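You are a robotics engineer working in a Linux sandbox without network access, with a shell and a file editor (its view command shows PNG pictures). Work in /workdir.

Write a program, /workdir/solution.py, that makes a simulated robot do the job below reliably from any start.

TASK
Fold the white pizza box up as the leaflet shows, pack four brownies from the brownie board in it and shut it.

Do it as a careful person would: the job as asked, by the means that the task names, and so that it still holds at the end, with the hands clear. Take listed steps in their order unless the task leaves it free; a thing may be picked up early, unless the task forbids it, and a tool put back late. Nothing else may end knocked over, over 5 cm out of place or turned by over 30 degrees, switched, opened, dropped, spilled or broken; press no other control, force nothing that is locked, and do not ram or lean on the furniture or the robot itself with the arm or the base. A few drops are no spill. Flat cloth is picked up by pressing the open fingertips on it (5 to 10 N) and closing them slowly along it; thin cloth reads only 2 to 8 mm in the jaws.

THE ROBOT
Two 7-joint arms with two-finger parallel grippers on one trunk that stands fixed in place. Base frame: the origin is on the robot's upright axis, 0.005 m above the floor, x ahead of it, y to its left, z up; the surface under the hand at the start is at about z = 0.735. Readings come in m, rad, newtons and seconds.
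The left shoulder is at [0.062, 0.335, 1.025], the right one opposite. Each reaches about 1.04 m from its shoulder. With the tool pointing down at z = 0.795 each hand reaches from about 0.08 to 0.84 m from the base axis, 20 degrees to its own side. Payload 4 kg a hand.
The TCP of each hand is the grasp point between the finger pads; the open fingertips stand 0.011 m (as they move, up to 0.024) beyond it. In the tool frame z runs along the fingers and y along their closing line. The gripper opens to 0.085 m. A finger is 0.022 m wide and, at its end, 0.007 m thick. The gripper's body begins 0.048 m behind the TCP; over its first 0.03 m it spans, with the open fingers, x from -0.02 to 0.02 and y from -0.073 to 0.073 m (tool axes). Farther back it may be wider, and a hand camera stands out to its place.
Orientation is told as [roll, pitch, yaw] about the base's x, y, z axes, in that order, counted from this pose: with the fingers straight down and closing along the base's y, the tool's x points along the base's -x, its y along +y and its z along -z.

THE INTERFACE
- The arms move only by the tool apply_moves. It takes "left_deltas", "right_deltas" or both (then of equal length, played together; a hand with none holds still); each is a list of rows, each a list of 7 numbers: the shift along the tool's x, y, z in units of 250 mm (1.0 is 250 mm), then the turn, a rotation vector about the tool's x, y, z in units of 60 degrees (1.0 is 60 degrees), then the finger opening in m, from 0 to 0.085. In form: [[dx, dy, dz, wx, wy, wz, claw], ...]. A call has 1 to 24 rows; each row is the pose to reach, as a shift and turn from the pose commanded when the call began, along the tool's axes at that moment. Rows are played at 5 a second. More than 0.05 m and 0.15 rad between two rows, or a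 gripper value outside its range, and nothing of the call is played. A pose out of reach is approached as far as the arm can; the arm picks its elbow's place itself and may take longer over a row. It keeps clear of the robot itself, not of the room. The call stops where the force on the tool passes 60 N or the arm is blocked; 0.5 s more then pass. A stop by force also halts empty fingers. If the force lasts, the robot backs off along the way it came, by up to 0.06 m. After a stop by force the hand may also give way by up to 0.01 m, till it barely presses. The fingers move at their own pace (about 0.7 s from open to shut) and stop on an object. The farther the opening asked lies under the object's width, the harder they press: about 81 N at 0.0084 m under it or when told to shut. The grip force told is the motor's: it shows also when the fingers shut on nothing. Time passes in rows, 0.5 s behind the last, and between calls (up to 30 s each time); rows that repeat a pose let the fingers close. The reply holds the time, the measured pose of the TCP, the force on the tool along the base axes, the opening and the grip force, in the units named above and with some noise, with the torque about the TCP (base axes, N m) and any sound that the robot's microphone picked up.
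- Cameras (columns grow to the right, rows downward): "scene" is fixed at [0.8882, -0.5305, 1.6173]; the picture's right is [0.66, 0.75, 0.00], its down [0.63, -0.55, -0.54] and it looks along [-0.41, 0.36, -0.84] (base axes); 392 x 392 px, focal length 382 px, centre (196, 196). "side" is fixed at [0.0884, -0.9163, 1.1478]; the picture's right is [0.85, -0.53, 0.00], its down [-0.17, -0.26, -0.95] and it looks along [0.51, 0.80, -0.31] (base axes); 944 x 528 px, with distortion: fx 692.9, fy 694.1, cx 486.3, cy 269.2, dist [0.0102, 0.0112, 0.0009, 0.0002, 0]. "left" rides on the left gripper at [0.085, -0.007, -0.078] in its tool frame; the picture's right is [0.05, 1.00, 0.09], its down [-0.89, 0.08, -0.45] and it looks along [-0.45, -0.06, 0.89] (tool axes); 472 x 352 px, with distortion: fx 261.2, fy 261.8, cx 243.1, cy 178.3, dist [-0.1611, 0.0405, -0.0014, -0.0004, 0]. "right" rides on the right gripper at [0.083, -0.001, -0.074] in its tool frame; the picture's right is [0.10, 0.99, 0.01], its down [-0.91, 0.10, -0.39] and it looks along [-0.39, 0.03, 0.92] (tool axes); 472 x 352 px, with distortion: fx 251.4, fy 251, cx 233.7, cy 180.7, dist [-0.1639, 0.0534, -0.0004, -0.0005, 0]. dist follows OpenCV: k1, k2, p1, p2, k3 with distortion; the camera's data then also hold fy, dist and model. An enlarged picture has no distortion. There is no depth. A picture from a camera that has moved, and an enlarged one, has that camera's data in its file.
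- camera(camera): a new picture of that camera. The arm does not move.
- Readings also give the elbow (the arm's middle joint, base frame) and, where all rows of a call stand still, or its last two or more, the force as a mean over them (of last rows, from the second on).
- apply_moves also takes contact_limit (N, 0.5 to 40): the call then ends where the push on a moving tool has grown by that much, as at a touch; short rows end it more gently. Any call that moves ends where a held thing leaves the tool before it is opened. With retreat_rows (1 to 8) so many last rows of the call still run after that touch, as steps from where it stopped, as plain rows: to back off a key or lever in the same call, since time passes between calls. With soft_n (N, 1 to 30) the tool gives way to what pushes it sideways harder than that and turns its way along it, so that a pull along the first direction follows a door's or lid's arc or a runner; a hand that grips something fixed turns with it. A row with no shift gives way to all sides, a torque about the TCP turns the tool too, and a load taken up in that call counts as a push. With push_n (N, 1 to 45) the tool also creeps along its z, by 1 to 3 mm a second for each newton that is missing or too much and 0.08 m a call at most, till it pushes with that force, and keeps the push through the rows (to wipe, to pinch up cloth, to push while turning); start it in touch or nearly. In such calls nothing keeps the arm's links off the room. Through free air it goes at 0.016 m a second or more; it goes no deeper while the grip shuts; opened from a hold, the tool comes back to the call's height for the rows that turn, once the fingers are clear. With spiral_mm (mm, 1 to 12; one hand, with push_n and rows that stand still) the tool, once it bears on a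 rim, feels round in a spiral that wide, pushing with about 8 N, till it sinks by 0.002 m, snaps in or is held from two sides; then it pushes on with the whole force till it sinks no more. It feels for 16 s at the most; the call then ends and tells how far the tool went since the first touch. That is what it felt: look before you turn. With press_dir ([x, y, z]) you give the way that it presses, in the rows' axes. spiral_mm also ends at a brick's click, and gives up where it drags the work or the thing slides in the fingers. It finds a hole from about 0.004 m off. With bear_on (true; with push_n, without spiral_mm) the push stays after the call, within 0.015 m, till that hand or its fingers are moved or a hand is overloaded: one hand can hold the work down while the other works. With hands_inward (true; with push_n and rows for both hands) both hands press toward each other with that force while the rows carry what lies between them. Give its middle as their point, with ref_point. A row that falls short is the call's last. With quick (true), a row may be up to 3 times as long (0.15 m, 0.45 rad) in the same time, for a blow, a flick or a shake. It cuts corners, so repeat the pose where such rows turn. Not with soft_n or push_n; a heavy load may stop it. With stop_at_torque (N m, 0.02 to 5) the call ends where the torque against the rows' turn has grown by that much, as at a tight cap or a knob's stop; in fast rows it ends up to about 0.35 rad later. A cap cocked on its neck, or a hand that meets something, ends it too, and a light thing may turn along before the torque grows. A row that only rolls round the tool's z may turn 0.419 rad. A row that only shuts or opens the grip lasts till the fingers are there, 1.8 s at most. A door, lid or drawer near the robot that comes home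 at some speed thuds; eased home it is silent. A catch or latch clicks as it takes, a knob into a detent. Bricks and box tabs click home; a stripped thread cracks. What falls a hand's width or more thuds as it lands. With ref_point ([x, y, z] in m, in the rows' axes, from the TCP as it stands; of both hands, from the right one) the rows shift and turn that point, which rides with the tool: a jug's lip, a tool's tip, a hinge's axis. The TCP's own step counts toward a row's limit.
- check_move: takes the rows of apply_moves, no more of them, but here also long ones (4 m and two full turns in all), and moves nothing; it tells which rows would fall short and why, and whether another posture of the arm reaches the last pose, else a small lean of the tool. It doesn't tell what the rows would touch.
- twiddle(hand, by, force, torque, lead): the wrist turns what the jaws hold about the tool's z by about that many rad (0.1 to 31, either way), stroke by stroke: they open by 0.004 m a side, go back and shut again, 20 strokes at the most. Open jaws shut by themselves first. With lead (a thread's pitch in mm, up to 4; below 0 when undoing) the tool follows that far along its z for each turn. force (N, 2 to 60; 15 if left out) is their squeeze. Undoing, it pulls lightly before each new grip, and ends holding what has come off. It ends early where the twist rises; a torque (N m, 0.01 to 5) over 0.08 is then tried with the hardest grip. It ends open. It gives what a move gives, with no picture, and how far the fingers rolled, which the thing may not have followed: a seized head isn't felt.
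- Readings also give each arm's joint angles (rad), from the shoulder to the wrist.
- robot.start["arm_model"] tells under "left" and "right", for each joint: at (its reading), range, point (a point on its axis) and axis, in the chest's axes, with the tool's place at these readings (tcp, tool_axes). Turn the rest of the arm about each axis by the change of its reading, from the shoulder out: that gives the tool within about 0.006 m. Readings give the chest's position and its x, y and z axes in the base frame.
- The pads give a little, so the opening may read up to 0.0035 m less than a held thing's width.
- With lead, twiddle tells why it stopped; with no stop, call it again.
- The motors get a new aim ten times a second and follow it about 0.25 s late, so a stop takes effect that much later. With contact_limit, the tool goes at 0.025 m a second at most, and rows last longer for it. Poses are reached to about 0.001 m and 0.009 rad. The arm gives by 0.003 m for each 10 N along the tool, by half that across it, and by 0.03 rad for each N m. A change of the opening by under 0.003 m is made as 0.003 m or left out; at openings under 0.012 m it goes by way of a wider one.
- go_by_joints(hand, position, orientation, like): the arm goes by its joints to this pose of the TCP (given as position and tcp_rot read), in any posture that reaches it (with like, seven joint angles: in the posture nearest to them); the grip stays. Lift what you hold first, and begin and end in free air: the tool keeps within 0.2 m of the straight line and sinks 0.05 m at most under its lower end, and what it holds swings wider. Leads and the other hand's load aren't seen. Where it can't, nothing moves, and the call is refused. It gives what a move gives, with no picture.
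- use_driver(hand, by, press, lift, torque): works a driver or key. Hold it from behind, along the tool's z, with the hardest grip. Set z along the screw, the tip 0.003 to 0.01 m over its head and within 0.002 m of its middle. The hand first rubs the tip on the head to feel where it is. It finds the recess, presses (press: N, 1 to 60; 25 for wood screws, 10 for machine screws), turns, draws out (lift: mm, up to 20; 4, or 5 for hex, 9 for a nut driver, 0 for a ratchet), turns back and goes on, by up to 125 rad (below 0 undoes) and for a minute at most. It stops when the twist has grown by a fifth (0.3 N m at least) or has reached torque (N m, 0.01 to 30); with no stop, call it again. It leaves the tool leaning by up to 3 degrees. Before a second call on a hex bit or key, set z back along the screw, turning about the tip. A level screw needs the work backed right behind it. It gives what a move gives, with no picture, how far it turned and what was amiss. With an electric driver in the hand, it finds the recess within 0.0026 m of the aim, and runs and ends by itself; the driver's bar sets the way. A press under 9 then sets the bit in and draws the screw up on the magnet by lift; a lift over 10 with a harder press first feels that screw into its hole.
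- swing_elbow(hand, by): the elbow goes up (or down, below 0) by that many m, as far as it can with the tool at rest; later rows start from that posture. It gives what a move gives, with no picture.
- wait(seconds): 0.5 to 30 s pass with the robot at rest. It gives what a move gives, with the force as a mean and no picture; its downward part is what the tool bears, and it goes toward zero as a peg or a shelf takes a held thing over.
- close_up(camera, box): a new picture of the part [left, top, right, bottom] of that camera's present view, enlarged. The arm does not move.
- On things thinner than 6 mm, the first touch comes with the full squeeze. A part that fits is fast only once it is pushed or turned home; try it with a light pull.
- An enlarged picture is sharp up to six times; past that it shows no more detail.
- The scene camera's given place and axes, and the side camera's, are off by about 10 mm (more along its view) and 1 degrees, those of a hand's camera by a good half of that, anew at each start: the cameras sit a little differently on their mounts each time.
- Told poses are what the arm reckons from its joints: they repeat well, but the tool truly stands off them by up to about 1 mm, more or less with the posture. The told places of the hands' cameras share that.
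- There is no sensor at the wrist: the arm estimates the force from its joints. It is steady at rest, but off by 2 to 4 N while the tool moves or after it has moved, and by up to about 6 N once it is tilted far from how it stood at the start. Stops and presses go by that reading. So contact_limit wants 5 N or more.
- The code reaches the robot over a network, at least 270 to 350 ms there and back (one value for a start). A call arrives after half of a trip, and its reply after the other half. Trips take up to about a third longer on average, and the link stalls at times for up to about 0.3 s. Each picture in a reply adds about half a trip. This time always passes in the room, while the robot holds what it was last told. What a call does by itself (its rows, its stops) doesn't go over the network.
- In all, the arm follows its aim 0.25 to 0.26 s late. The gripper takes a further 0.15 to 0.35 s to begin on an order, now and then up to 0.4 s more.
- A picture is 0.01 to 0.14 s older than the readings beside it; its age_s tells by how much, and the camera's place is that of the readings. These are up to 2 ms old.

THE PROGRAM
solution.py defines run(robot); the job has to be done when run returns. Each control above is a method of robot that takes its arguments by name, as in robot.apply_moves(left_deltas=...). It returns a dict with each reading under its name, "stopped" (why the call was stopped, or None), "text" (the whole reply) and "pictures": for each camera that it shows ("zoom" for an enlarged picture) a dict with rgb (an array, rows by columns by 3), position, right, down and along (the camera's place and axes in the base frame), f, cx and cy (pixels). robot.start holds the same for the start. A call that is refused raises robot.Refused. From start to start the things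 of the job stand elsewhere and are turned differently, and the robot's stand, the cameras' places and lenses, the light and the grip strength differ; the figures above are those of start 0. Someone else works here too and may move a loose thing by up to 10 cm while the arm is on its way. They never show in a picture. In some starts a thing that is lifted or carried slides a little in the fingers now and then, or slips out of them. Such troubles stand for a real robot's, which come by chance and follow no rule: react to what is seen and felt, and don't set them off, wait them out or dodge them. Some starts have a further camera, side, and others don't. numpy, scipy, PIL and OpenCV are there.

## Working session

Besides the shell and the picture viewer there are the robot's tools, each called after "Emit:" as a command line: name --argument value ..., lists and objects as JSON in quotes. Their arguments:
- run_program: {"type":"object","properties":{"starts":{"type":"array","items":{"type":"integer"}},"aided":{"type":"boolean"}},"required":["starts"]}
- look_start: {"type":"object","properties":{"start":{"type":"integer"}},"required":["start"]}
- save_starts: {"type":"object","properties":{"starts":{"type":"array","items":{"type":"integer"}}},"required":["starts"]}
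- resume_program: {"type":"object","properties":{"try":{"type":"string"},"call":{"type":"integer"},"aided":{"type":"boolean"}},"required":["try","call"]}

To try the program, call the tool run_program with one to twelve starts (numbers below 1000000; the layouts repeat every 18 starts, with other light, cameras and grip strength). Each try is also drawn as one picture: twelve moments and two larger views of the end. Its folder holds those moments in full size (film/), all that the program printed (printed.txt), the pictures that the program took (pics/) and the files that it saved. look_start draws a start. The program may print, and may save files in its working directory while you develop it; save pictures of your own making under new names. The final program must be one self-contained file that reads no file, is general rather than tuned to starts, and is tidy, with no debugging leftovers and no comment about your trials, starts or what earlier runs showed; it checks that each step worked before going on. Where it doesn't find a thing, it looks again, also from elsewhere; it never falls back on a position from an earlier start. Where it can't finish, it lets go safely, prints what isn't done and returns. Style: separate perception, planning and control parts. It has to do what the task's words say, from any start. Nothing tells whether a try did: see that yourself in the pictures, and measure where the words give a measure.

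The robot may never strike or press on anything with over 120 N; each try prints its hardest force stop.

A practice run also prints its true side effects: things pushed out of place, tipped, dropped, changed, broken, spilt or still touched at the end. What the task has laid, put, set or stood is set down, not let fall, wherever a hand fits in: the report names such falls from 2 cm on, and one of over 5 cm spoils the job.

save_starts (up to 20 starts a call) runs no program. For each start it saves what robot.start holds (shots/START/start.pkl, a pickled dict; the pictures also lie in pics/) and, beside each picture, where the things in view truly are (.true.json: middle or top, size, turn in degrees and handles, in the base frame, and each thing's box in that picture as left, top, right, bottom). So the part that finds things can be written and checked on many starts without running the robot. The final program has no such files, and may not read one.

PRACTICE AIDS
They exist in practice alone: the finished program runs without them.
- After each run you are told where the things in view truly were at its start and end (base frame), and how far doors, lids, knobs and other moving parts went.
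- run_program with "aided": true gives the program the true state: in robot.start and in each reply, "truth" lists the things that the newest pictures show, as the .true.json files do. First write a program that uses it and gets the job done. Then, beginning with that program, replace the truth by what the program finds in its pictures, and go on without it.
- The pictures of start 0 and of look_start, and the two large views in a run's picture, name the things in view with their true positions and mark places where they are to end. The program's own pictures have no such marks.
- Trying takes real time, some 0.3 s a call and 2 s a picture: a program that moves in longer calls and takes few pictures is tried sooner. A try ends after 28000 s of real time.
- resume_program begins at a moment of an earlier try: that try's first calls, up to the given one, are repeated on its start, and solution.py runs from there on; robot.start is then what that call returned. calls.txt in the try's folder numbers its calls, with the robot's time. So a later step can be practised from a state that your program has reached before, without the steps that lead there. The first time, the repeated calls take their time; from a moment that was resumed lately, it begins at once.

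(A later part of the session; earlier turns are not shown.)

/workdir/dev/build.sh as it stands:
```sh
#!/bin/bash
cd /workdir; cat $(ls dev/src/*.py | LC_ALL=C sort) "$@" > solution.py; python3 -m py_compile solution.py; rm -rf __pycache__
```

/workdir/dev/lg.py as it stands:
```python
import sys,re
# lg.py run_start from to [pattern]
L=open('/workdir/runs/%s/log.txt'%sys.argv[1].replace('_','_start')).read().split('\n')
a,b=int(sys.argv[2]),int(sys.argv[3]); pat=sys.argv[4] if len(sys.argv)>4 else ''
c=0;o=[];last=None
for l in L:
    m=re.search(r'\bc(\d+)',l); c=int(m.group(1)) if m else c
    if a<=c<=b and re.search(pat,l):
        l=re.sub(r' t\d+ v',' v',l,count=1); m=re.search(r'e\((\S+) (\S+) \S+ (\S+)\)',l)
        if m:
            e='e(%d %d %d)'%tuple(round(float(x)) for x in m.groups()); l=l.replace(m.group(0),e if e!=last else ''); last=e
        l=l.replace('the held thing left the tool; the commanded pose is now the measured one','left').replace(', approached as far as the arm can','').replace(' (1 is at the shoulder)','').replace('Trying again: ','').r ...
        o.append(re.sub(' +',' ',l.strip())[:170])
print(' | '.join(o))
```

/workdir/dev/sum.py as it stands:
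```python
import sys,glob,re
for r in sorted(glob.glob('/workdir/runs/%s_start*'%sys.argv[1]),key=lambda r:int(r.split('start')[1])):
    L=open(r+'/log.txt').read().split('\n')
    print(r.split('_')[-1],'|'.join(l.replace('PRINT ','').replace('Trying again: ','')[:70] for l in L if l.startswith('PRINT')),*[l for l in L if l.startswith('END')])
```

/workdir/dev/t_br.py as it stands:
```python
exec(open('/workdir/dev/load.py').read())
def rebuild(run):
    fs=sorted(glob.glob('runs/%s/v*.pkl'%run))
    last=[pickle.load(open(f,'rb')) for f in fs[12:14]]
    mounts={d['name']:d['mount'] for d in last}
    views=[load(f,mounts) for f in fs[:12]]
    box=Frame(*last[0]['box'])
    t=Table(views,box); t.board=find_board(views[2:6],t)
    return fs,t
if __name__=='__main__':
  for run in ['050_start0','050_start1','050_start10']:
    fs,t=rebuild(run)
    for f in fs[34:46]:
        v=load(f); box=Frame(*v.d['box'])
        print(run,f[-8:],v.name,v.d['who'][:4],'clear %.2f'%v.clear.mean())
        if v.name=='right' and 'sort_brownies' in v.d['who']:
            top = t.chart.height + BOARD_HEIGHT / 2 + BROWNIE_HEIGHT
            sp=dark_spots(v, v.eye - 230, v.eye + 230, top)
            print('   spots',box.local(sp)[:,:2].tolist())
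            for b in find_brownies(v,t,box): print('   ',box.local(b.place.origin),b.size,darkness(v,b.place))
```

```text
truly, parts that move: white pizza box front wall turns from 90 (shut) to 0 (open) degrees: -0 at the start, -0 to 90.8 on the way, 89.3 at the end; white pizza box wall top turns from 90 (shut) to 0 (open) degrees: -0 at the start, -0 to 98.3 on the way, 88.2 at the end; white pizza box right side turns from 90 (shut) to 0 (open) degrees: 0 at the start, 0 to 137.3 on the way, 89.6 at the end; white pizza box right front ear turns from 90 (shut) to 0 (open) degrees: -0 at the start, -6.1 to 142.9 on the way, 89.5 at the end; white pizza box inner wall turns from 90 (shut) to 0 (open) degrees: 0 at the start, 0 to 108.4 on the way, 90.8 at the end; white pizza box left side turns from 90 (shut) to 0 (open) degrees: 0 at the start, 0 to 137.6 on the way, 89.6 at the end; white pizza box back wall turns from 90 (shut) to 0 (open) degrees: -0 at the start, -0.4 to 87.2 on the way, 87.2 at the end; white pizza box left front ear turns from 90 (shut) to 0 (open) degrees: -0 at the start, -6.7 to 140.5 on the way, 89.5 at the end
Trying again: the card isn't between the fingers as it should be.
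Trying again: the brownie slips in the fingers.
The box is folded, packed and shut.

start 95: the program ran to its end; ended at 1066 s after 541 calls; force stops 0; side effects: none; picture: runs/142_start95/film.png
truly, at the start (base frame, m): white pizza box middle [0.391, 0.291, 0.751], turned -24.0 degrees; brownie middle [0.406, -0.175, 0.775], turned -176.0 degrees; white pizza box inside top [0.391, 0.293, 0.752], turned -24.0 degrees; brownie middle [0.46, -0.02, 0.775], turned -162.0 degrees; brownie middle [0.385, -0.031, 0.775], turned -108.0 degrees; brownie middle [0.5, -0.121, 0.775], turned -112.0 degrees; white pizza box right side middle [0.49, 0.247, 0.751], turned to 0.0 degrees (shut 90.0, open 0.0); white pizza box right back ear middle [0.529, 0.337, 0.751], turned to 0.0 degrees (shut 90.0, open 0.0); white pizza box right front ear middle [0.449, 0.156, 0.751], turned to -0.0 degrees (shut 90.0, open 0.0); white pizza box back wall middle [0.43, 0.381, 0.751], turned to -0.0 degrees (shut 90.0, open 0.0); white pizza box front wall middle [0.351, 0.201, 0.751], turned to -0.0 degrees (shut 90.0, open 0.0); white pizza box wall top middle [0.341, 0.178, 0.751], turned to -0.0 degrees (shut 90.0, open 0.0); brownie board middle [0.446, -0.091, 0.755], turned 107.0 degrees; white pizza box inner wall middle [0.331, 0.156, 0.751], turned to 0.0 degrees (shut 90.0, open 0.0); white pizza box right lid wing middle [0.559, 0.429, 0.751], turned to 0.0 degrees (shut 90.0, open 0.0); box leaflet middle [0.77, -0.159, 0.882], turned -104.0 degrees
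truly, at the end (base frame, m): white pizza box middle [0.47, 0.216, 0.751], turned -20.0 degrees; brownie middle [0.45, 0.263, 0.766], turned -109.0 degrees; white pizza box inside top [0.471, 0.218, 0.752], turned -20.0 degrees; brownie middle [0.516, 0.24, 0.766], turned 161.0 degrees; brownie middle [0.429, 0.207, 0.766], turned -109.0 degrees; brownie middle [0.495, 0.183, 0.766], turned 161.0 degrees; white pizza box left back ear middle [0.436, 0.306, 0.772], turned to 89.4 degrees (shut 90.0, open 0.0); white pizza box back wall middle [0.496, 0.289, 0.772], turned to 87.2 degrees (shut 90.0, open 0.0); white pizza box lid middle [0.473, 0.223, 0.791], turned to 95.1 degrees (shut 90.0, open 0.0); white pizza box right back ear middle [0.553, 0.265, 0.772], turned to 89.5 degrees (shut 90.0, open 0.0); white pizza box left lid wing middle [0.395, 0.248, 0.774], turned to 91.9 degrees (shut 90.0, open 0.0); white pizza box left side middle [0.389, 0.245, 0.772], turned to 89.6 degrees (shut 90.0, open 0.0); brownie board middle [0.446, -0.091, 0.755], turned 107.0 degrees; white pizza box right lid wing middle [0.549, 0.194, 0.774], turned to 91.2 degrees (shut 90.0, open 0.0); white pizza box right side middle [0.552, 0.187, 0.772], turned to 89.6 degrees (shut 90.0, open 0.0); white pizza box wall top middle [0.446, 0.147, 0.794], turned to 88.5 degrees (shut 90.0, open 0.0)
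truly, parts that move: white pizza box right side turns from 90 (shut) to 0 (open) degrees: 0 at the start, 0 to 130.6 on the way, 89.6 at the end; white pizza box right back ear turns from 90 (shut) to 0 (open) degrees: 0 at the start, 0 to 170.4 on the way, 89.5 at the end; white pizza box right front ear turns from 90 (shut) to 0 (open) degrees: -0 at the start, -0 to 140.6 on the way, 89.5 at the end; white pizza box back wall turns from 90 (shut) to 0 (open) degrees: -0 at the start, -0.1 to 87.3 on the way, 87.2 at the end; white pizza box front wall turns from 90 (shut) to 0 (open) degrees: -0 at the start, -0 to 92.3 on the way, 89.3 at the end; white pizza box wall top turns from 90 (shut) to 0 (open) degrees: -0 at the start, -0 to 96.9 on the way, 88.5 at the end; white pizza box inner wall turns from 90 (shut) to 0 (open) degrees: 0 at the start, 0 to 108.6 on the way, 90.6 at the end; white pizza box right lid wing turns from 90 (shut) to 0 (open) degrees: 0 at the start, -0.1 to 172 on the way, 91.2 at the end
Trying again: the brownie slips in the fingers.
Trying again: the brownie slips in the fingers.
Trying again: the brownie isn't where it was.
Trying again: the brownie slips in the fingers.
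Trying again: the brownie slips in the fingers.
The box is folded, packed and shut.
```

```bash
cd /workdir && python3 dev/sum.py 142 | head -60; cat dev/src/4_job.py
```

```text
start84 c409 The box is folded, packed and shut. END BW=86 FW=89 IW=88 L=95 LBE=89 LF=84 LFE=89 LLW=93 LS=88 RBE=89 RFE=89 RLW=92 RS=88 WT=91
start85 c411 The box is folded, packed and shut. END BW=86 FW=89 IW=88 L=95 LBE=89 LF=84 LFE=89 LLW=90 LS=89 RBE=89 RFE=89 RLW=90 RS=89 WT=92
start86 c38 an arm was stopped: stopped in row 1 (right hand): the arm was blo|c51 an arm was stopped: stopped in row 1 (right hand): the arm was blo|c64 an arm was stopped: stopped in row 1 (right hand): the arm was blo|c77 an arm was stopped: stopped in row 1 (right hand): the arm was blo|c462 The box is folded, packed and shut. END BW=87 FW=89 IW=88 L=95 LBE=89 LF=84 LFE=89 LLW=92 LS=88 RBE=89 RFE=89 RLW=93 RS=88 WT=91
start87 c316 the brownie slips in the fingers.|c340 the brownie slips in the fingers.|c394 the brownie slips in the fingers.|c513 The box is folded, packed and shut. END BW=85 FW=88 IW=88 L=94 LBE=89 LF=84 LFE=89 LLW=88 LS=90 RBE=89 RFE=89 RLW=90 RS=90 WT=90
start88 c414 The box is folded, packed and shut. END BW=86 FW=89 IW=89 L=94 LBE=89 LF=85 LFE=89 LLW=93 LS=88 RBE=89 RFE=89 RLW=92 RS=88 WT=90
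start89 c324 the brownie slips in the fingers.|c439 The box is folded, packed and shut. END BW=86 FW=89 IW=89 L=94 LBE=89 LF=84 LFE=89 LLW=90 LS=89 RBE=89 RFE=89 RLW=89 RS=89 WT=89
start90 c413 The box is folded, packed and shut. END BW=88 FW=89 IW=89 L=94 LBE=89 LF=85 LFE=89 LLW=89 LS=88 RBE=89 RFE=89 RLW=90 RS=88 WT=90
start91 c324 the brownie isn't where it was.|c429 the lid isn't shut.|c455 Stopped: the lid isn't shut. Not done: shutting the box. END BW=86 FW=89 IW=88 L=95 LBE=89 LF=84 LFE=89 LLW=92 LS=88 RBE=89 RFE=89 RLW=92 RS=88 WT=90
start92 c292 the brownie isn't where it was.|c316 the brownie slips in the fingers.|c339 the brownie slips in the fingers.|c363 the brownie slips in the fingers.|c445 the brownie slips in the fingers.|c470 the brownie slips in the fingers.|c554 The box is folded, packed and shut. END BW=86 FW=89 IW=88 L=95 LBE=89 LF=84 LFE=89 LLW=92 LS=88 RBE=89 RFE=89 RLW=92 RS=88 WT=88
start93 c417 The box is folded, packed and shut. END BW=86 FW=88 IW=89 L=93 LBE=89 LF=85 LFE=89 LLW=88 LS=88 RBE=89 RFE=89 RLW=91 RS=88 WT=90
start94 c167 the card isn't between the fingers as it should be.|c335 the brownie slips in the fingers.|c473 The box is folded, packed and shut. END BW=86 FW=89 IW=90 L=95 LBE=89 LF=84 LFE=89 LLW=92 LS=88 RBE=89 RFE=89 RLW=91 RS=88 WT=88
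start95 c307 the brownie slips in the fingers.|c331 the brownie slips in the fingers.|c352 the brownie isn't where it was.|c376 the brownie slips in the fingers.|c401 the brownie slips in the fingers.|c541 The box is folded, packed and shut. END BW=86 FW=89 IW=88 L=95 LBE=89 LF=84 LFE=89 LLW=92 LS=88 RBE=91 RFE=89 RLW=92 RS=88 WT=90

# -------------------------------------------------------------------------- the job

HOLDING_FORCE = 36.0
STATION_PLAY = 25.0
SEARCH_AREA = ((250, -300), (800, 500))

# The steps by which the jaws close into a brownie, after each number of slips.
# The first only touches it, since a long stroke into it would dent it.
SQUEEZES = ((0.7, 2.5), (1.3, 2.5), (1, 4.8), (1, 2.5, 2.5), (1, 3.7, 3.9), (1, 3.9, 4.2), (1, 3.9, 4.2), (1, 4.1, 4.4))


class Job:
    def __init__(self, robot):
        self.arms = Arms(robot)
        self.box = self.table = self.station = None
        self.views = []
        self.marks = dict(FLAT_PARTS)
        self.headroom = {"left": 110, "right": 110}
        self.survey_shifts = itertools.cycle([(0, 0, 0), (-30, -90, 30), (30, 60, 30)])
        self.brownie_sizes = []
        self.slips = 0

    # Looking

    def survey(self):
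        """Finds the blank, corrects the cameras' mounts by it and maps the table."""
        arms, views, shift = self.arms, [], next(self.survey_shifts)
        for hand in HANDS:
            arms.mounts[hand][:] = 0
            arms.unwind(hand, survey_poses(hand, shift)[1])
        for left, right in zip(*(survey_poses(hand, shift) for hand in HANDS)):
            arms.travel(left=left, right=right)
            views += [arms.look(hand) for hand in HANDS]
        rough, _ = search_shape(views, FLAT_BLANK, *SEARCH_AREA, 740, range(-180, 180, 3))
        self.box, agreement = fit_shape(views, FLAT_BLANK, rough, (20, 12, 6, 3), 10, True)
        if agreement < 0.4:
            raise Failure("the flat box isn't found")
        for hand in HANDS:
            for height, swing, lean in ((170, 80, 0), (260, 0, 25), (170, -80, 0)):
                arms.travel(**{hand: hover_pose(hand, self.box.at((0, 40, 0)), height, swing, lean),
                               OTHER[hand]: rest_pose(OTHER[hand])})
                views.append(arms.look(hand))
        self.box, agreement = fit_shape(views, FLAT_BLANK, self.box, (12, 6, 3), 10, True)
        if agreement < 0.75:
            raise Failure("the pictures of the flat box don't agree")
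        self.feel_table()
        table = Table(views, self.box)
        table.board = find_board(views[2:6], table)
        self.table = table
        self.locate()

    def feel_table(self):
        pose = self.box.hand(0, 0, CARD, -60 - self.box.yaw)
        self.approach(left=pose, right=rest_pose("right"))
        self.arms.press("left", pose, 14)
        self.box = self.box.sub(0, 0, self.box.local(self.arms.pose("left").tips)[2] - CARD + PAD_GIVE)

    def locate(self):
        """Finds the box anew by the edges that are still where the blank has them, or by its rim."""
        shape = edges(*self.marks.values())
        most_turn, middle = (180, 70) if "lid" in self.marks else (42, 45)
        for height in (230, 280, 250, 230):
            self.approach(**lookout_poses(self.box.at((0, middle, 0)), height))
            self.views = [self.arms.look(hand) for hand in HANDS]
            place, agreement = fit_shape(self.views, shape, self.box, (12, 6, 3))
            if agreement > 0.55:
                self.box = place
                return
            x, y, z = self.box.origin
            rough, _ = search_shape(self.views, shape, (x - 150, y - 150), (x + 150, y + 150), z,
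                                    self.box.yaw + np.arange(-most_turn, most_turn + 1, 3))
            place, agreement = fit_shape(self.views, shape, rough, (12, 6, 3))
            if agreement > 0.4:
                self.box = place
        raise Failure("the box isn't found again")

    def box_in_place(self):
        views = [self.arms.look(hand) for hand in HANDS]
        return share_seen(views, edges(*self.marks.values()), self.box, 4) > 0.3

    # Common moves

    def clear(self, *hands):
        for hand in hands:
            self.arms.rise(hand, self.box.origin[2] + self.headroom[hand])

    def approach(self, **goals):
        """Brings hands over these poses, high enough to pass over the box."""
        self.clear(*goals)
        heights = {hand: self.box.local(goal.tips)[2] for hand, goal in goals.items()}
        self.arms.travel(**{hand: goal.shifted(UP * max(self.headroom[hand] - heights[hand], 0))
                            for hand, goal in goals.items()})

    def get_ready(self, work):
        holding = pressing_pose(self.box, *best_stance(self.table, self.box, work))
        self.approach(**{work.hand: work.parts[0](self.box)[0].poses[0], OTHER[work.hand]: holding})
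        return holding

    def begin(self, work):
        """One hand holds the box down, the other is ready over its first pose."""
        holding = self.get_ready(work)
        if not self.box_in_place():
            self.locate()
            holding = self.get_ready(work)
        self.arms.press(OTHER[work.hand], holding, HOLDING_FORCE)

    def do(self, work, pinches=()):
        """Does a work and looks at the box. The parts numbered in `pinches` have to end with card in the fingers."""
        self.begin(work)
        for number, part in enumerate(work.parts):
            self.arms.play(work.hand, part(self.box))
            if number in pinches:
                self.expect_width(work.hand, CARD)
        self.clear(work.hand)
        self.locate()

    def pinches(self, hand, width):
        return -1.7 < self.arms.pose(hand).opening - width < 2.5

    def expect_width(self, hand, width):
        if not self.pinches(hand, width):
            raise Failure("the card isn't between the fingers as it should be")

    def slide_to_station(self):
        """Slides the box to where the next folds need it, unless it is there."""
        if self.station is None or apart(self.box, self.station.place) < STATION_PLAY:
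            return
        goal, outline, grips = self.station
        grip, places = sliding_way(self.table, grips, outline, self.box, goal)
        hand = grip.hand
        self.approach(**{hand: grip.pose(self.box, 26), OTHER[hand]: rest_pose(OTHER[hand])})
        self.arms.move(**{hand: [grip.pose(self.box, 26)]})
        self.arms.move(**{hand: [grip.pose(self.box)] * 4})
        self.expect_width(hand, grip.thickness)
        self.arms.move(20, **{hand: [grip.pose(place, lift=1) for place in places] + [grip.pose(goal)]})
        self.arms.move(**{hand: [grip.pose(goal, 26)] * 4})
        self.box = goal
        self.locate()
        if apart(self.box, goal) > STATION_PLAY:
            raise Failure("the box hasn't come along")

    def let_go(self):
        """Opens the fingers a little and lifts both hands off the work, the one that holds it down last."""
        for hand in sorted(HANDS, key=lambda hand: self.arms.force(hand)[2]):
            pose = self.arms.pose(hand)
            self.arms.move(**{hand: [pose.opened(min(pose.opening + 14, 85) if pose.opening > 1 else 0)] * 3})
            if self.box is not None:
                self.clear(hand)

    def attempt(self, step, *details, tries=5):
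        """Does a step, and does it again from a fresh look if it fails."""
        for number in range(tries):
            try:
                if number:
                    self.let_go()
                if number and self.table is not None:
                    self.locate()
                self.slide_to_station()
                return step(*details)
            except Failure as failure:
                if number == tries - 1:
                    raise
                print("Trying again: %s." % failure)

    # The leaflet's steps

    def find_things(self):
        self.attempt(self.survey)

    def raise_side(self, sides):
        """Raises the handiest of these side walls, and leaves only that one in the list."""
        side, work = best_side(self.table, self.box, sides)
        sides[:] = [side]
        self.marks.pop(side, None)
        self.do(work)
        if side_angle(self.views, self.box, side) < 65:
            raise Failure("a side wall doesn't stand")
        return side

    def raise_sides(self):
        first = self.attempt(self.raise_side, list(BOTH))
        works = [side_work(-first, near_hand(-first), 90), ears_work(-1), ears_work(1), FRONT_WORK]
        goal = best_place(self.table, works, BLANK_OUTLINE, range(-115, -70, 10))
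        self.station = Station(goal, BLANK_OUTLINE, side_grips(first))
        self.attempt(self.raise_side, [-first])

    def fold_ears_of(self, side):
        self.do(ears_work(side))
        if min(ear_contrast(self.views, self.box, side, end) for end in BOTH) < 0.18:
            raise Failure("an ear isn't folded in")

    def fold_ears(self):
        for side in BOTH:
            self.attempt(self.fold_ears_of, side)

    def see_front(self):
        self.approach(right=front_frame(self.box).hand(85, 0, 110, -90))
        return front_angles(self.views + [self.arms.look("right")], self.box)

    def lift_front(self):
        self.do(FRONT_WORK._replace(parts=[front_lift_strokes]))
        wall, bend = self.see_front()
        if on_inner_wall(wall, bend, INNER_WALL)[1] < 28 or bend < wall - 20:
            raise Failure("the front's creases aren't broken")

    def roll_front(self):
        rolling = partial(front_roll_strokes, start=self.see_front())
        self.begin(FRONT_WORK._replace(parts=[rolling]))
        self.arms.play("right", rolling(self.box))

    def pinch_front(self):
        self.begin(FRONT_WORK._replace(parts=[front_pinch_strokes]))
        self.arms.play("right", front_pinch_strokes(self.box))

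    def seat_tabs(self):
        """From the front held between the fingers, works its tabs over their slots and presses them home."""
        for _ in range(3):
            hand = self.arms.pose("right")
            if hand.opening > 3 * CARD + 0.9:
                self.arms.play("right", front_rock_strokes(self.box, self.box.local(hand.tips)[2]))
        self.expect_width("right", 3 * CARD)
        self.arms.play("right", front_seat_strokes(self.box))
        for level in (-8, -13):
            if self.arms.heard.count("click") < 2:
                self.arms.move(4, right=[along_front(self.box, level)] * 2)
        self.arms.play("right", front_release_strokes(self.box))

    def front_stands(self):
        return share_seen(self.views, FRONT_RIM, self.box, 5) > 0.75

    def lock_front(self):
        if self.front_stands():
            self.pinch_front()
        else:
            self.arms.heard = ""
            self.roll_front()
        self.seat_tabs()
        self.clear("right")
        self.locate()
        if "click" not in self.arms.heard:
            raise Failure("the tabs haven't clicked in")

    def fold_front(self):
        del self.marks["front"]
        self.attempt(self.lift_front)
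        self.attempt(self.lock_front)
        self.marks.update(TRAY_PARTS)

    def see_lid(self):
        return lid_angles(self.views, self.box)

    def lift_lid(self):
        self.do(lid_work() if self.marks.pop("lid", None) else lid_work(self.see_lid()), [0])
        if self.see_lid().slope < 64:
            raise Failure("the lid doesn't stand")

    def raise_lid(self):
        works = [lid_work(), wing_work(-1), wing_work(1), FLAP_WORK, PACKING_WORK, SHUTTING_WORK]
        goal = best_place(self.table, works, TRAY_OUTLINE, range(-40, 25, 10))
        self.station = Station(goal, TRAY_OUTLINE, TRAY_GRIPS)
        self.headroom["left"] = 225
        self.attempt(self.lift_lid)

    def fold_wing(self, side):
        creased = self.see_lid().wings[side] > 48
        self.do(wing_work(side, creased), [] if creased else [0])
        if self.see_lid().wings[side] < 83:
            raise Failure("a wing of the lid isn't square to it")

    def fold_flap(self):
        self.do(FLAP_WORK, [0])
        if self.see_lid().flap < 28:
            raise Failure("the lid's flap isn't creased")

    def fold_lid_flaps(self):
        for side in BOTH:
            self.attempt(self.fold_wing, side)
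        self.attempt(self.fold_flap)

    # The brownies

    def look_down_on(self, spot):
        self.approach(right=overhead_pose(spot), left=rest_pose("left"))
        return self.arms.look("right")

    def see_tray(self):
        self.locate()
        self.slide_to_station()
        return TrayView(self.look_down_on(self.box.origin), self.box)

    def seek_brownies(self, wanted):
        """The brownies outside the box: those on the board and, if it is short of them, those round about."""
        found = []
        for spot in search_spots(self.table.board.place.origin, self.box.origin):
            if len(found) < wanted:
                found += [brownie for brownie in loose_brownies(self.look_down_on(spot), self.table, self.box)
                          if all(apart(brownie.place, other.place, 0) > 35 for other in found)]
        self.brownie_sizes += [brownie.size for brownie in found]
        return found

    def close_in(self, brownie):
        """Hovers right over a brownie and gives its place as seen from there."""
        place = brownie.place
        for _ in range(3):
            aim, hover = place, brownie_pose(place, RIM, 85)
            self.approach(right=hover)
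            self.arms.move(20, right=[hover])
            view = self.arms.look("right")
            seen = fit_block([view], aim.origin, BROWNIE_HEIGHT, BROWNIE_SIZES, 14)
            place = Frame(seen.place.origin, aim.yaw + wrap(seen.place.yaw - aim.yaw, 90))
            if covers_place(view, place) and apart(place, aim, 25) < 10:
                return place
        raise Failure("the brownie isn't where it was")

    def take(self, place, size):
        """Closes the fingers on a soft brownie, no farther than it needs; gives their opening."""
        def astride(opening):
            return brownie_pose(place, 0, opening)

        self.arms.move(right=[brownie_pose(place, RIM, size + 15)] * 3)
        if self.arms.move(12, touch=8, right=[astride(size + 15)]):
            raise Failure("a finger meets something beside the brownie")
        self.arms.move(right=[astride(size + 4)])
        width = size
        for step in SQUEEZES[min(self.slips, len(SQUEEZES) - 1)]:
            self.arms.move(right=[astride(width - step)])
            width = self.arms.pose("right").opening
        self.arms.wait(0.5)
        return self.arms.commanded["right"].opening

    def lift(self, place, opening):
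        """Lifts a brownie a little and watches it; one that creeps out of the fingers is set down again."""
        before = self.arms.look("right")
        self.arms.move(5, right=[brownie_pose(place, LIFT, opening)] * 20)
        if slip_between(before, self.arms.look("right"), place) > 2.5:
            self.slips += 1
            self.arms.move(5, right=[brownie_pose(place, 0, opening)])
            raise Failure("the brownie slips in the fingers")

    def expect_held(self):
        if self.arms.grip_force("right", 1) < 0.9 and self.arms.grip_force("right", 5) < 0.3:
            self.slips += 1
            raise Failure("the brownie has left the fingers")

    def pack_one(self, brownie, berth, others):
        place = self.close_in(brownie)
        size = np.median(self.brownie_sizes) + 2.2
        raised = grip_raise(self.table, Block(place, size))
        place, box = place.sub(0, 0, raised), self.box.sub(0, 0, raised)
        obstacles = [(tray_block(box), RIM), (self.table.board, BOARD_HEIGHT + raised)]
        obstacles += [(other, BROWNIE_HEIGHT + raised) for other in others if apart(other.place, brownie.place, 0) > 10]
        opening = self.take(place, size)
        self.lift(place, opening)
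        self.arms.move(25, right=carrying_way(self.arms.commanded["right"], box, berth, obstacles))
        self.expect_held()
        self.arms.play("right", laying_strokes(self.box, berth, opening))
        self.arms.move(right=[self.arms.commanded["right"].opened(size + 6)] * 3)
        self.clear("right")

    def pack(self):
        empty = tray = self.attempt(self.see_tray)
        for _ in range(22):
            free = [berth for berth in BERTHS if not tray.holds(berth, empty)]
            if not free:
                return
            packed = [Block(self.box.sub(*berth, CARD), np.mean(BROWNIE_SIZES)) for berth in BERTHS if berth not in free]
            astray = [brownie for brownie in tray.brownies(empty)
                      if all(beyond_block(other, brownie.place.origin) > 12 for other in packed)]
            try:
                loose = self.seek_brownies(len(free))
                choice, others = astray if astray and len(loose) < len(free) else loose, packed + astray + loose
                if not choice:
                    raise Failure("no brownie is found")
                self.pack_one(best_grasp(self.table, self.box, choice, others), free[0], others)
            except Failure as failure:
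                print("Trying again: %s." % failure)
                self.let_go()
            tray = self.attempt(self.see_tray)
        raise Failure("not all four brownies are in the box")

    # The lid

    def is_shut(self):
        """An open lid hides the back rim from in front, and one that is ajar the front rim from behind."""
        if share_seen([self.look_down_on(self.box.at((0, -60, 0)))], BACK_RIM, self.box, 5) < 0.6:
            return False
        self.arms.travel(left=self.box.hand(0, 70, 150, 90, 85, 15, 90), right=rest_pose("right"))
        return share_seen([self.arms.look("left")], FRONT_RIM, self.box, 5) > 0.6

    def lay_lid(self):
        turns = shutting_turns(self.box)
        self.approach(**{hand: stroke.poses[0] for hand, stroke in turns[:2]})
        for hand, stroke in turns:
            self.arms.play(hand, [stroke])
        self.locate()
        if not self.is_shut():
            raise Failure("the lid isn't shut")

    def shut(self):
        self.attempt(self.lay_lid, tries=2)
        self.approach(**{hand: rest_pose(hand) for hand in HANDS})


def run(robot):
    job = Job(robot)
    steps = [("finding the box and the brownies", job.find_things), ("raising the side walls", job.raise_sides),
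             ("folding the ears in", job.fold_ears), ("locking the front wall", job.fold_front),
             ("raising the lid", job.raise_lid), ("folding the lid's flaps", job.fold_lid_flaps),
             ("packing the brownies", job.pack), ("shutting the box", job.shut)]
    try:
        while steps:
            steps[0][1]()
            del steps[0]
        print("The box is folded, packed and shut.")
    except (Failure, robot.Refused) as failure:
        print("Stopped: %s. Not done: %s." % (failure, ", ".join(name for name, _ in steps)))
        with contextlib.suppress(Failure, robot.Refused):
            job.let_go()
```

```bash
cd /workdir && python3 dev/lg.py 142_86 25 95 | cut -c1-220 | head -90; cat dev/src/3_control.py
```

```text
c31 v14 locate 1.00 e(0 1 0) | c31 v14 survey 523,272,747,-51 | c31 v14 slide_to_station 523,272,747,-51 | ! c38 stopped in row 1 (right hand): the arm was blocked; the commanded pose is now the measured one | c38 v16 be

# -------------------------------------------------------------------------- control

ELBOW_UP = [0, 0.5, 0, 1.6, 0, 1, 0]


class Arms:
    """Moves the hands through poses in the base frame, and takes pictures."""

    def __init__(self, robot):
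        self.robot, self.reply = robot, robot.start
        self.commanded = {hand: self.pose(hand) for hand in HANDS}
        self.wanted = dict(self.commanded)
        self.mounts = {name: np.zeros(6) for name in ("scene",) + HANDS}
        self.heard = ""

    def pose(self, hand):
        axes = Rotation.from_euler("xyz", self.reply[hand + "_tcp_rot"]).as_matrix() @ TOOL_DOWN
        opening = float(np.clip(self.reply[hand + "_width"] * 1000, 0, 85))
        return Pose(np.array(self.reply[hand + "_position"]) * 1000, axes, opening)

    def force(self, hand):
        return np.array(self.reply[hand + "_ft_force"])

    def grip_force(self, hand, readings):
        """The mean of several readings, since a light grip is hardly above their noise."""
        forces = [self.reply[hand + "_grip_force"]]
        while len(forces) < readings:
            self.wait(0.5)
            forces.append(self.reply[hand + "_grip_force"])
        return np.mean(forces)

    def look(self, camera):
        picture = self.robot.camera(camera=camera)["pictures"][camera]
        return View(camera, picture, self.mounts[camera], {hand: self.pose(hand) for hand in HANDS})

    def wait(self, seconds):
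        self.reply = self.robot.wait(seconds=seconds)

    def rows(self, hand, poses):
        start = self.commanded[hand]
        return [[*((pose.tcp - start.tcp) @ start.axes / 250),
                 *(Rotation.from_matrix(start.axes.T @ pose.axes).as_rotvec() / np.radians(60)),
                 float(pose.opening) / 1000] for pose in poses]

    def move(self, step=40, touch=None, **ways):
        """Leads the hands through their poses, `step` at most in a row.

        With `touch`, ends at a push of that many newtons and tells whether there was one.
        """
        paths = {hand: divided(self.commanded[hand], way, step) for hand, way in ways.items()}
        options = {"contact_limit": touch} if touch else {}
        for _ in range(max(map(len, paths.values())) + 8):
            for hand in HANDS:
                if hand not in paths and self.wanted[hand] is not self.commanded[hand]:
                    paths[hand] = [self.wanted[hand]]
            paths = {hand: divided(self.commanded[hand], path, 45) for hand, path in paths.items()}
            count = max(map(len, paths.values()))
            paths = {hand: path + path[-1:] * (count - len(path)) for hand, path in paths.items()}
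            played = self.send({hand: path[:24] for hand, path in paths.items()}, options)
            if self.reply["stopped"] and "left the tool" not in self.reply["text"]:
                self.wanted.update({hand: self.commanded[hand] for hand in (ways if touch else HANDS)})
                if touch:
                    return True
                raise Failure("an arm was stopped: %s" % self.reply["stopped"])
            if played >= count:
                return False
            paths = {hand: path[played:] for hand, path in paths.items()}
        raise Failure("an arm keeps stopping")

    def send(self, paths, options):
        """Plays one call, keeps track of the commanded poses and tells how many rows are behind."""
        self.reply = self.robot.apply_moves(
            **{hand + "_deltas": self.rows(hand, path) for hand, path in paths.items()}, **options)
        self.heard += self.reply.get("heard") or ""
        stop = re.search(r"stopped in row (\d+)", self.reply["text"])
        shortfalls = re.findall(r"(left|right) hand out of reach.*?row (\d+)", self.reply["text"])
        played = min([len(path) for path in paths.values()] + [int(row) for _, row in shortfalls])
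        for hand, path in paths.items():
            self.commanded[hand] = self.wanted[hand] = path[played - 1]
        if stop or self.reply["stopped"]:
            self.commanded = {hand: self.pose(hand).opened(self.wanted[hand].opening) for hand in HANDS}
            return (int(stop.group(1)) if stop else played) - 1
        for hand, _ in shortfalls:
            aim = self.wanted[hand]
            self.commanded[hand] = self.wanted[hand] = self.pose(hand).opened(aim.opening)
            if len(divided(self.commanded[hand], [aim], 15, 0.2)) > 1:
                raise Failure("the %s hand can't reach its place" % hand)
        return played + bool(shortfalls)

    def play(self, hand, strokes):
        for stroke in strokes:
            self.move(stroke.step, **{hand: stroke.poses})
            if stroke.dwell:
                self.wait(stroke.dwell)

    def travel(self, **goals):
        """Through free air, the wrists turning the way round that their joints allow."""
        self.move(**{hand: free_way(hand, self.commanded[hand], goal) for hand, goal in goals.items()})

    def rise(self, hand, level):
        """Eases any push, then goes straight up till the fingertips are at this level."""
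        pose = self.commanded[hand]._replace(tcp=self.pose(hand).tcp)
        if pose.tips[2] < level - 3:
            self.move(25, **{hand: [pose, pose, pose.shifted(UP * (level - pose.tips[2]))]})

    def press(self, hand, pose, force):
        """Pushes straight down on what lies under the fingertips in this pose."""
        self.move(**{hand: [pose.shifted(6 * UP)]})
        unloaded = self.force(hand)
        missing = 0.6 * force * UP
        for _ in range(4):
            pose = pose.shifted(-arm_give(hand, pose) @ missing)
            self.move(5, **{hand: [pose]})
            missing = force * UP - (self.force(hand) - unloaded)
            if np.linalg.norm(missing) < 3.5:
                break
        if missing[2] > 0.6 * force:
            raise Failure("the %s hand finds nothing to press on" % hand)

    def unwind(self, hand, goal):
        """Goes to a pose in free air with the elbow up and the wrist in the middle of its range."""
        try:
            self.reply = self.robot.go_by_joints(
                hand=hand, position=list(goal.tcp / 1000), like=ELBOW_UP,
                orientation=list(Rotation.from_matrix(goal.axes @ TOOL_DOWN).as_euler("xyz")))
        except self.robot.Refused:
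            self.travel(**{hand: goal})
            return
        reached = self.pose(hand) if self.reply["stopped"] else goal
        self.commanded[hand] = self.wanted[hand] = reached.opened(self.wanted[hand].opening)
```

```bash
cd /workdir && cat dev/dbg.py; cat dev/lg.py; cat dev/resume.py
```

```text
import pickle,sys,traceback
np.set_printoptions(suppress=True,precision=1,linewidth=200)
def things(r):
    t=r.get('truth') or []
    return t['things'] if isinstance(t,dict) else t
SEEN={}; SHOTS=[]; JOB=[None]; TRUE={}; NCALL=[0]
def log(*a):
    with open('log.txt','a') as f: print(*a,file=f)
def ang(r):
    o=[]
    for t in things(r):
        k=''.join(w[0] for w in t['name'][16:].split()).upper()
        if 'now' in t and abs(t['now']-SEEN.get(k,0))>=2.5: o.append(k+'=%d'%t['now']); SEEN[k]=t['now']
        if t['name']=='white pizza box': TRUE['box']=Frame(np.array(t['centre'])*1000-[0,0,1.5],t['yaw']); TRUE['tilt']=t['tilt']
    return ' '.join(sorted(o))
def err():
    j=JOB[0]
    if j.box is None or 'box' not in TRUE: return ''
    return 'e(%.1f %.1f %.1f %.1f)'%(*j.box.local(TRUE['box'].origin),wrap(TRUE['box'].yaw-j.box.yaw))+(' tilt%d'%TRUE['tilt'] if TRUE['tilt']>1 else '')
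def _look(self,camera):
    r=self.robot.camera(camera=camera); picture=r['pictures'][camera]
    hands={h:self.pose(h) for h in HANDS}
    f=sys._getframe(1); names=[]
    while f and len(names)<8: names.append(f.f_code.co_name); f=f.f_back
    pickle.dump(dict(name=camera,picture=picture,hands={h:tuple(p) for h,p in hands.items()},truth=things(r),mount=self.mounts[camera].copy(),time=self.reply['time'],who=names,marks=list(JOB[0].marks),box=getattr(JOB[0],'box',None) and (JOB[0].box.origin,JOB[0].box.yaw)),open('v%03d.pkl'%len(SHOTS),'wb'))
    SHOTS.append(1); self.reply=dict(self.reply,truth=r.get('truth'))
    return View(camera,picture,self.mounts[camera],hands)
Arms.look=_look
class Counted:
    def __init__(s,r): s.r=r; s.start=r.start; s.Refused=r.Refused
    def __getattr__(s,n):
        def call(**k):
            NCALL[0]+=1; r=getattr(s.r,n)(**k)
            notes=[l[:170] for l in r['text'].split('\n') if any(w in l for w in('stopped in','out of reach','leant'))]
            if notes or r.get('heard'): log('  ! c%d'%NCALL[0],*notes,r.get('heard') or '')
            return r
        return call
def traced(cls,name,extra=lambda s,*a,**k:''):
    f=getattr(cls,name)
    def g(s,*a,**k):
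        try: return f(s,*a,**k)
        finally:
            A=JOB[0].arms; x=ang(A.reply)
            try: log('c%d t%d v%d %s'%(NCALL[0],A.reply['time'],len(SHOTS),name),extra(s,*a,**k),err(),x)
            except Exception as e: log('c%d'%NCALL[0],name,'?',e)
    setattr(cls,name,g)
def ints(v): return ','.join('%d'%round(x) for x in v)
place=lambda s,*a,**k:ints([*s.box.origin,s.box.yaw])
BR=[]
def brownies():
    b=[t for t in things(JOB[0].arms.reply) if t['name']=='brownie']
    return b
def berr(k):
    b=brownies()
    if not b: return '?'
    t=min(b,key=lambda t:np.linalg.norm(np.array(t['centre'])*1000-k.place.origin))
    return '(%s y%d s%.1f/%d t%d)'%(ints(k.place.local(np.array(t['centre'])*1000)),wrap(t['yaw']-k.place.yaw,90),k.size,t['size'][0]*1000,t.get('tilt',0))
traced(Job,'survey',place); traced(Job,'slide_to_station',place)
import collections
LAST=collections.defaultdict(lambda:collections.deque([-9,-9],2))
def noted(name):
    f=globals()[name]
    def g(*a,**k): r=f(*a,**k); LAST[name].append(r); return r
    globals()[name]=g
for n in ('fit_shape','share_seen','ear_contrast','front_angles','lid_angles','slip_between','fit_block','side_angle'): noted(n)
traced(Job,'locate',lambda s,*a,**k:'%.2f'%LAST['fit_shape'][-1][1])
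traced(Job,'begin',lambda s,w:ints(s.arms.force(OTHER[w.hand]))+' gl%.2f'%LAST['share_seen'][-1])
for n,m,k in (('raise_side','side_angle',1),('fold_ears_of','ear_contrast',0),('see_front','front_angles',1),('front_stands','share_seen',1),('is_shut','share_seen',0)):
    traced(Job,n,lambda s,*a,m=m,k=k:np.round(list(LAST[m])[k:],2).ravel().tolist())
traced(Job,'close_in',lambda s,b:berr(b)+berr(LAST['fit_block'][-1]))
traced(Job,'see_lid',lambda s,*a:ints([*LAST['lid_angles'][-1][:3],*LAST['lid_angles'][-1][3].values()]))
traced(Job,'take',lambda s,p,z:'sq%.1f '%(z-s.arms.pose('right').opening)+berr(Block(p,z)))
traced(Job,'lift',lambda s,p,z:'%.1f g%.1f'%(LAST['slip_between'][-1],s.arms.reply['right_grip_force'])+berr(Block(p,s.arms.pose('right').opening)))
_gf=Arms.grip_force
def gf(s,h,n): s.gf=_gf(s,h,n); return s.gf
Arms.grip_force=gf
traced(Arms,'grip_force',lambda s,h,n:'%.1f'%s.gf+berr(Block(Frame(s.pose(h).tips-4*UP,heading(s.pose(h).axes[:,0])-90),s.pose(h).opening)))
traced(Arms,'play',lambda s,h,*a:'%s w%.1f g%d'%(h[0],s.pose(h).opening,s.reply[h+'_grip_force'])+(' z%d '%JOB[0].box.local(s.pose(h).tips)[2]+tab(JOB[0]) if sys._getframe(2).f_code.co_name in('seat_tabs','roll_front','pinch_front') else ''))
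_print=print
def print(*a,**k):
    _print(*a,**k)
    if 'file' not in k: log('PRINT c%d'%NCALL[0],*a)
def front(j,hand='right'):
    A=j.arms; d={}
    for t in things(A.reply):
        k=''.join(w[0] for w in t['name'][16:].split()).upper()
        if 'now' in t: d[k]=t['now']
    ang(A.reply); f=front_frame(j.box); p=A.pose(hand)
    e=[f.local(p.tips+s*p.axes[:,1]*p.opening/2) for s in BOTH]; e.sort(key=lambda v:v[0])
    return 'c%d in(%.0f %.0f) out(%.0f %.0f) F(%s) g%d FW%s WT%s IW%s E%s %s'%(NCALL[0],e[0][0],e[0][2],e[1][0],e[1][2],ints((A.force(hand)@f.axes)[::2]),A.reply[hand+'_grip_force'],*[round(d.get(k,-99)) for k in ('FW','WT','IW','RFE')],err())
def each(j,strokes):
    for s in strokes:
        j.arms.move(s.step,right=s.poses); _print(front(j))
def true_angles(j,look='scene'):
    d={}
    for t in things(j.arms.robot.r.camera(camera=look) if look else j.arms.reply):
        k=''.join(w[0] for w in t['name'][16:].split()).upper()
        if 'now' in t: d[k]=round(t['now'])
    return d
def lidstate(j,keys=('BW','L','LF','LLW','RLW'),look=None):
    d=true_angles(j,look); A=j.arms; ang(A.reply)
    return ' '.join('%s%s'%(k,d.get(k,'?')) for k in keys)+' w%.1f F(%s) '%(A.pose('left').opening,ints(A.force('left')@j.box.axes))+err()
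def tab(j):
    A=j.arms; d={}
    for t in things(A.reply):
        k=''.join(w[0] for w in t['name'][16:].split()).upper()
        if 'now' in t: d[k]=t['now']
    a=np.cumsum([d.get(k,-99) for k in ('FW','WT','IW')]); L=np.array([43,6.5,43.9])
    f=front_frame(j.box)
    return '%.1f/%.1f/%.1f tab(%.2f %.2f) w%.1f F(%s) %s'%(*[d.get(k,-99) for k in ('FW','WT','IW')],L@cosd(a),1.5+L@sind(a),A.pose('right').opening,ints((A.force('right')@f.axes)[::2]),A.reply.get('heard') or '')
def rows(j,poses,step=3):
    for p in poses:
        j.arms.move(step,right=[p]*2); _print(tab(j))
import sys,re
# lg.py run_start from to [pattern]
L=open('/workdir/runs/%s/log.txt'%sys.argv[1].replace('_','_start')).read().split('\n')
a,b=int(sys.argv[2]),int(sys.argv[3]); pat=sys.argv[4] if len(sys.argv)>4 else ''
c=0;o=[];last=None
for l in L:
    m=re.search(r'\bc(\d+)',l); c=int(m.group(1)) if m else c
    if a<=c<=b and re.search(pat,l):
        l=re.sub(r' t\d+ v',' v',l,count=1); m=re.search(r'e\((\S+) (\S+) \S+ (\S+)\)',l)
        if m:
            e='e(%d %d %d)'%tuple(round(float(x)) for x in m.groups()); l=l.replace(m.group(0),e if e!=last else ''); last=e
        l=l.replace('the held thing left the tool; the commanded pose is now the measured one','left').replace(', approached as far as the arm can','').replace(' (1 is at the shoulder)','').replace('Trying again: ','').replace(', ',',')
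        o.append(re.sub(' +',' ',l.strip())[:170])
print(' | '.join(o))
# usage: resume.py RUN:VIEW:CALL[,RUN:VIEW:CALL] 'statements' [more pairs]   (box = fit of views VIEW-2, VIEW-1)
import sys,base64,zlib,subprocess
__name__='x'
exec(open('/workdir/dev/t_br.py').read())
L=lambda a:np.asarray(a).tolist()
states=[];codes=[]
for specs,code in zip(sys.argv[1::2],sys.argv[2::2]):
  for spec in specs.split(','):
    run,k,call=spec.split(':'); run=run.replace('_','_start'); k=int(k)
    cache='/tmp/st_%s_%d.pkl'%(run,k)
    if os.path.exists(cache): st=pickle.load(open(cache,'rb'))
    else:
        fs,t=rebuild(run)
        vs=[load(f) for f in fs[k-2:k]]
        d=pickle.load(open(fs[k],'rb')) if k<len(fs) else None
        keys=vs[0].d.get('marks')
        allm={**FLAT_PARTS,**TRAY_PARTS}
        box=Frame(*d['box']) if d and not any('slide' in w for w in d['who']) else fit_shape(vs,edges(*[allm[x] for x in keys]),Frame(*vs[0].d['box']),(12,6,3))[0]
        st=dict(mounts={v.name:L(v.mount) for v in vs},box=(L(box.origin),float(box.yaw)),keys=keys,h=float(t.chart.height),edges=[(L(e.origin),float(e.yaw)) for e in t.edges],
            board=(L(t.board.place.origin),float(t.board.place.yaw),float(t.board.size)),stand=base64.b64encode(zlib.compress(np.packbits(t.to_stand==0).tobytes())).decode())
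        pickle.dump(st,open(cache,'wb'))
    st['time']=[float(l.split()[1]) for l in open('runs/%s/calls.txt'%run) if l.split()[0]==call][0]; st['code']=len(codes); st['name']=spec
    states.append(st)
  codes.append('def code%d(j,A):\n'%len(codes)+'\n'.join('    '+l for l in code.split('\n'))+'\n')
open('/tmp/resume_part.py','w').write('''
import base64,zlib
STS=%r
def restored(robot,ST):
    j=JOB[0]=Job(Counted(robot))
    for n,m in ST['mounts'].items(): j.arms.mounts[n][:]=m
    j.box=Frame(*ST['box']); allm={**FLAT_PARTS,**TRAY_PARTS}; j.marks={k:allm[k] for k in ST['keys']}
    if 'lid' not in j.marks: j.headroom['left']=225
    t=j.table=Table.__new__(Table); t.chart=Chart((100, -700), (1100, 800),ST['h'],5.0); t.edges=[Frame(*e) for e in ST['edges']]
    t.board=Block(Frame(*ST['board'][:2]),ST['board'][2]); sh=t.chart.points.shape[:2]
    m=np.unpackbits(np.frombuffer(zlib.decompress(base64.b64decode(ST['stand'])),np.uint8))[:sh[0]*sh[1]].reshape(sh)
    t.to_stand=5*ndimage.distance_transform_edt(m==0)
    return j
%s
def run(robot):
    ST=min(STS,key=lambda s:abs(s['time']-robot.start['time']))
    j=restored(robot,ST); log(ST['name'])
    try: globals()['code%%d'%%ST['code']](j,j.arms)
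    except Exception as e:
        print('FAILED',e); log(traceback.format_exc()[-600:])
    log('END',' '.join('%%s=%%d'%%kv for kv in sorted(SEEN.items())))
'''%(states,''.join(codes)))
subprocess.run(['dev/build.sh','dev/dbg.py','/tmp/resume_part.py'])
print([(s['name'],s['time']) for s in states])
```

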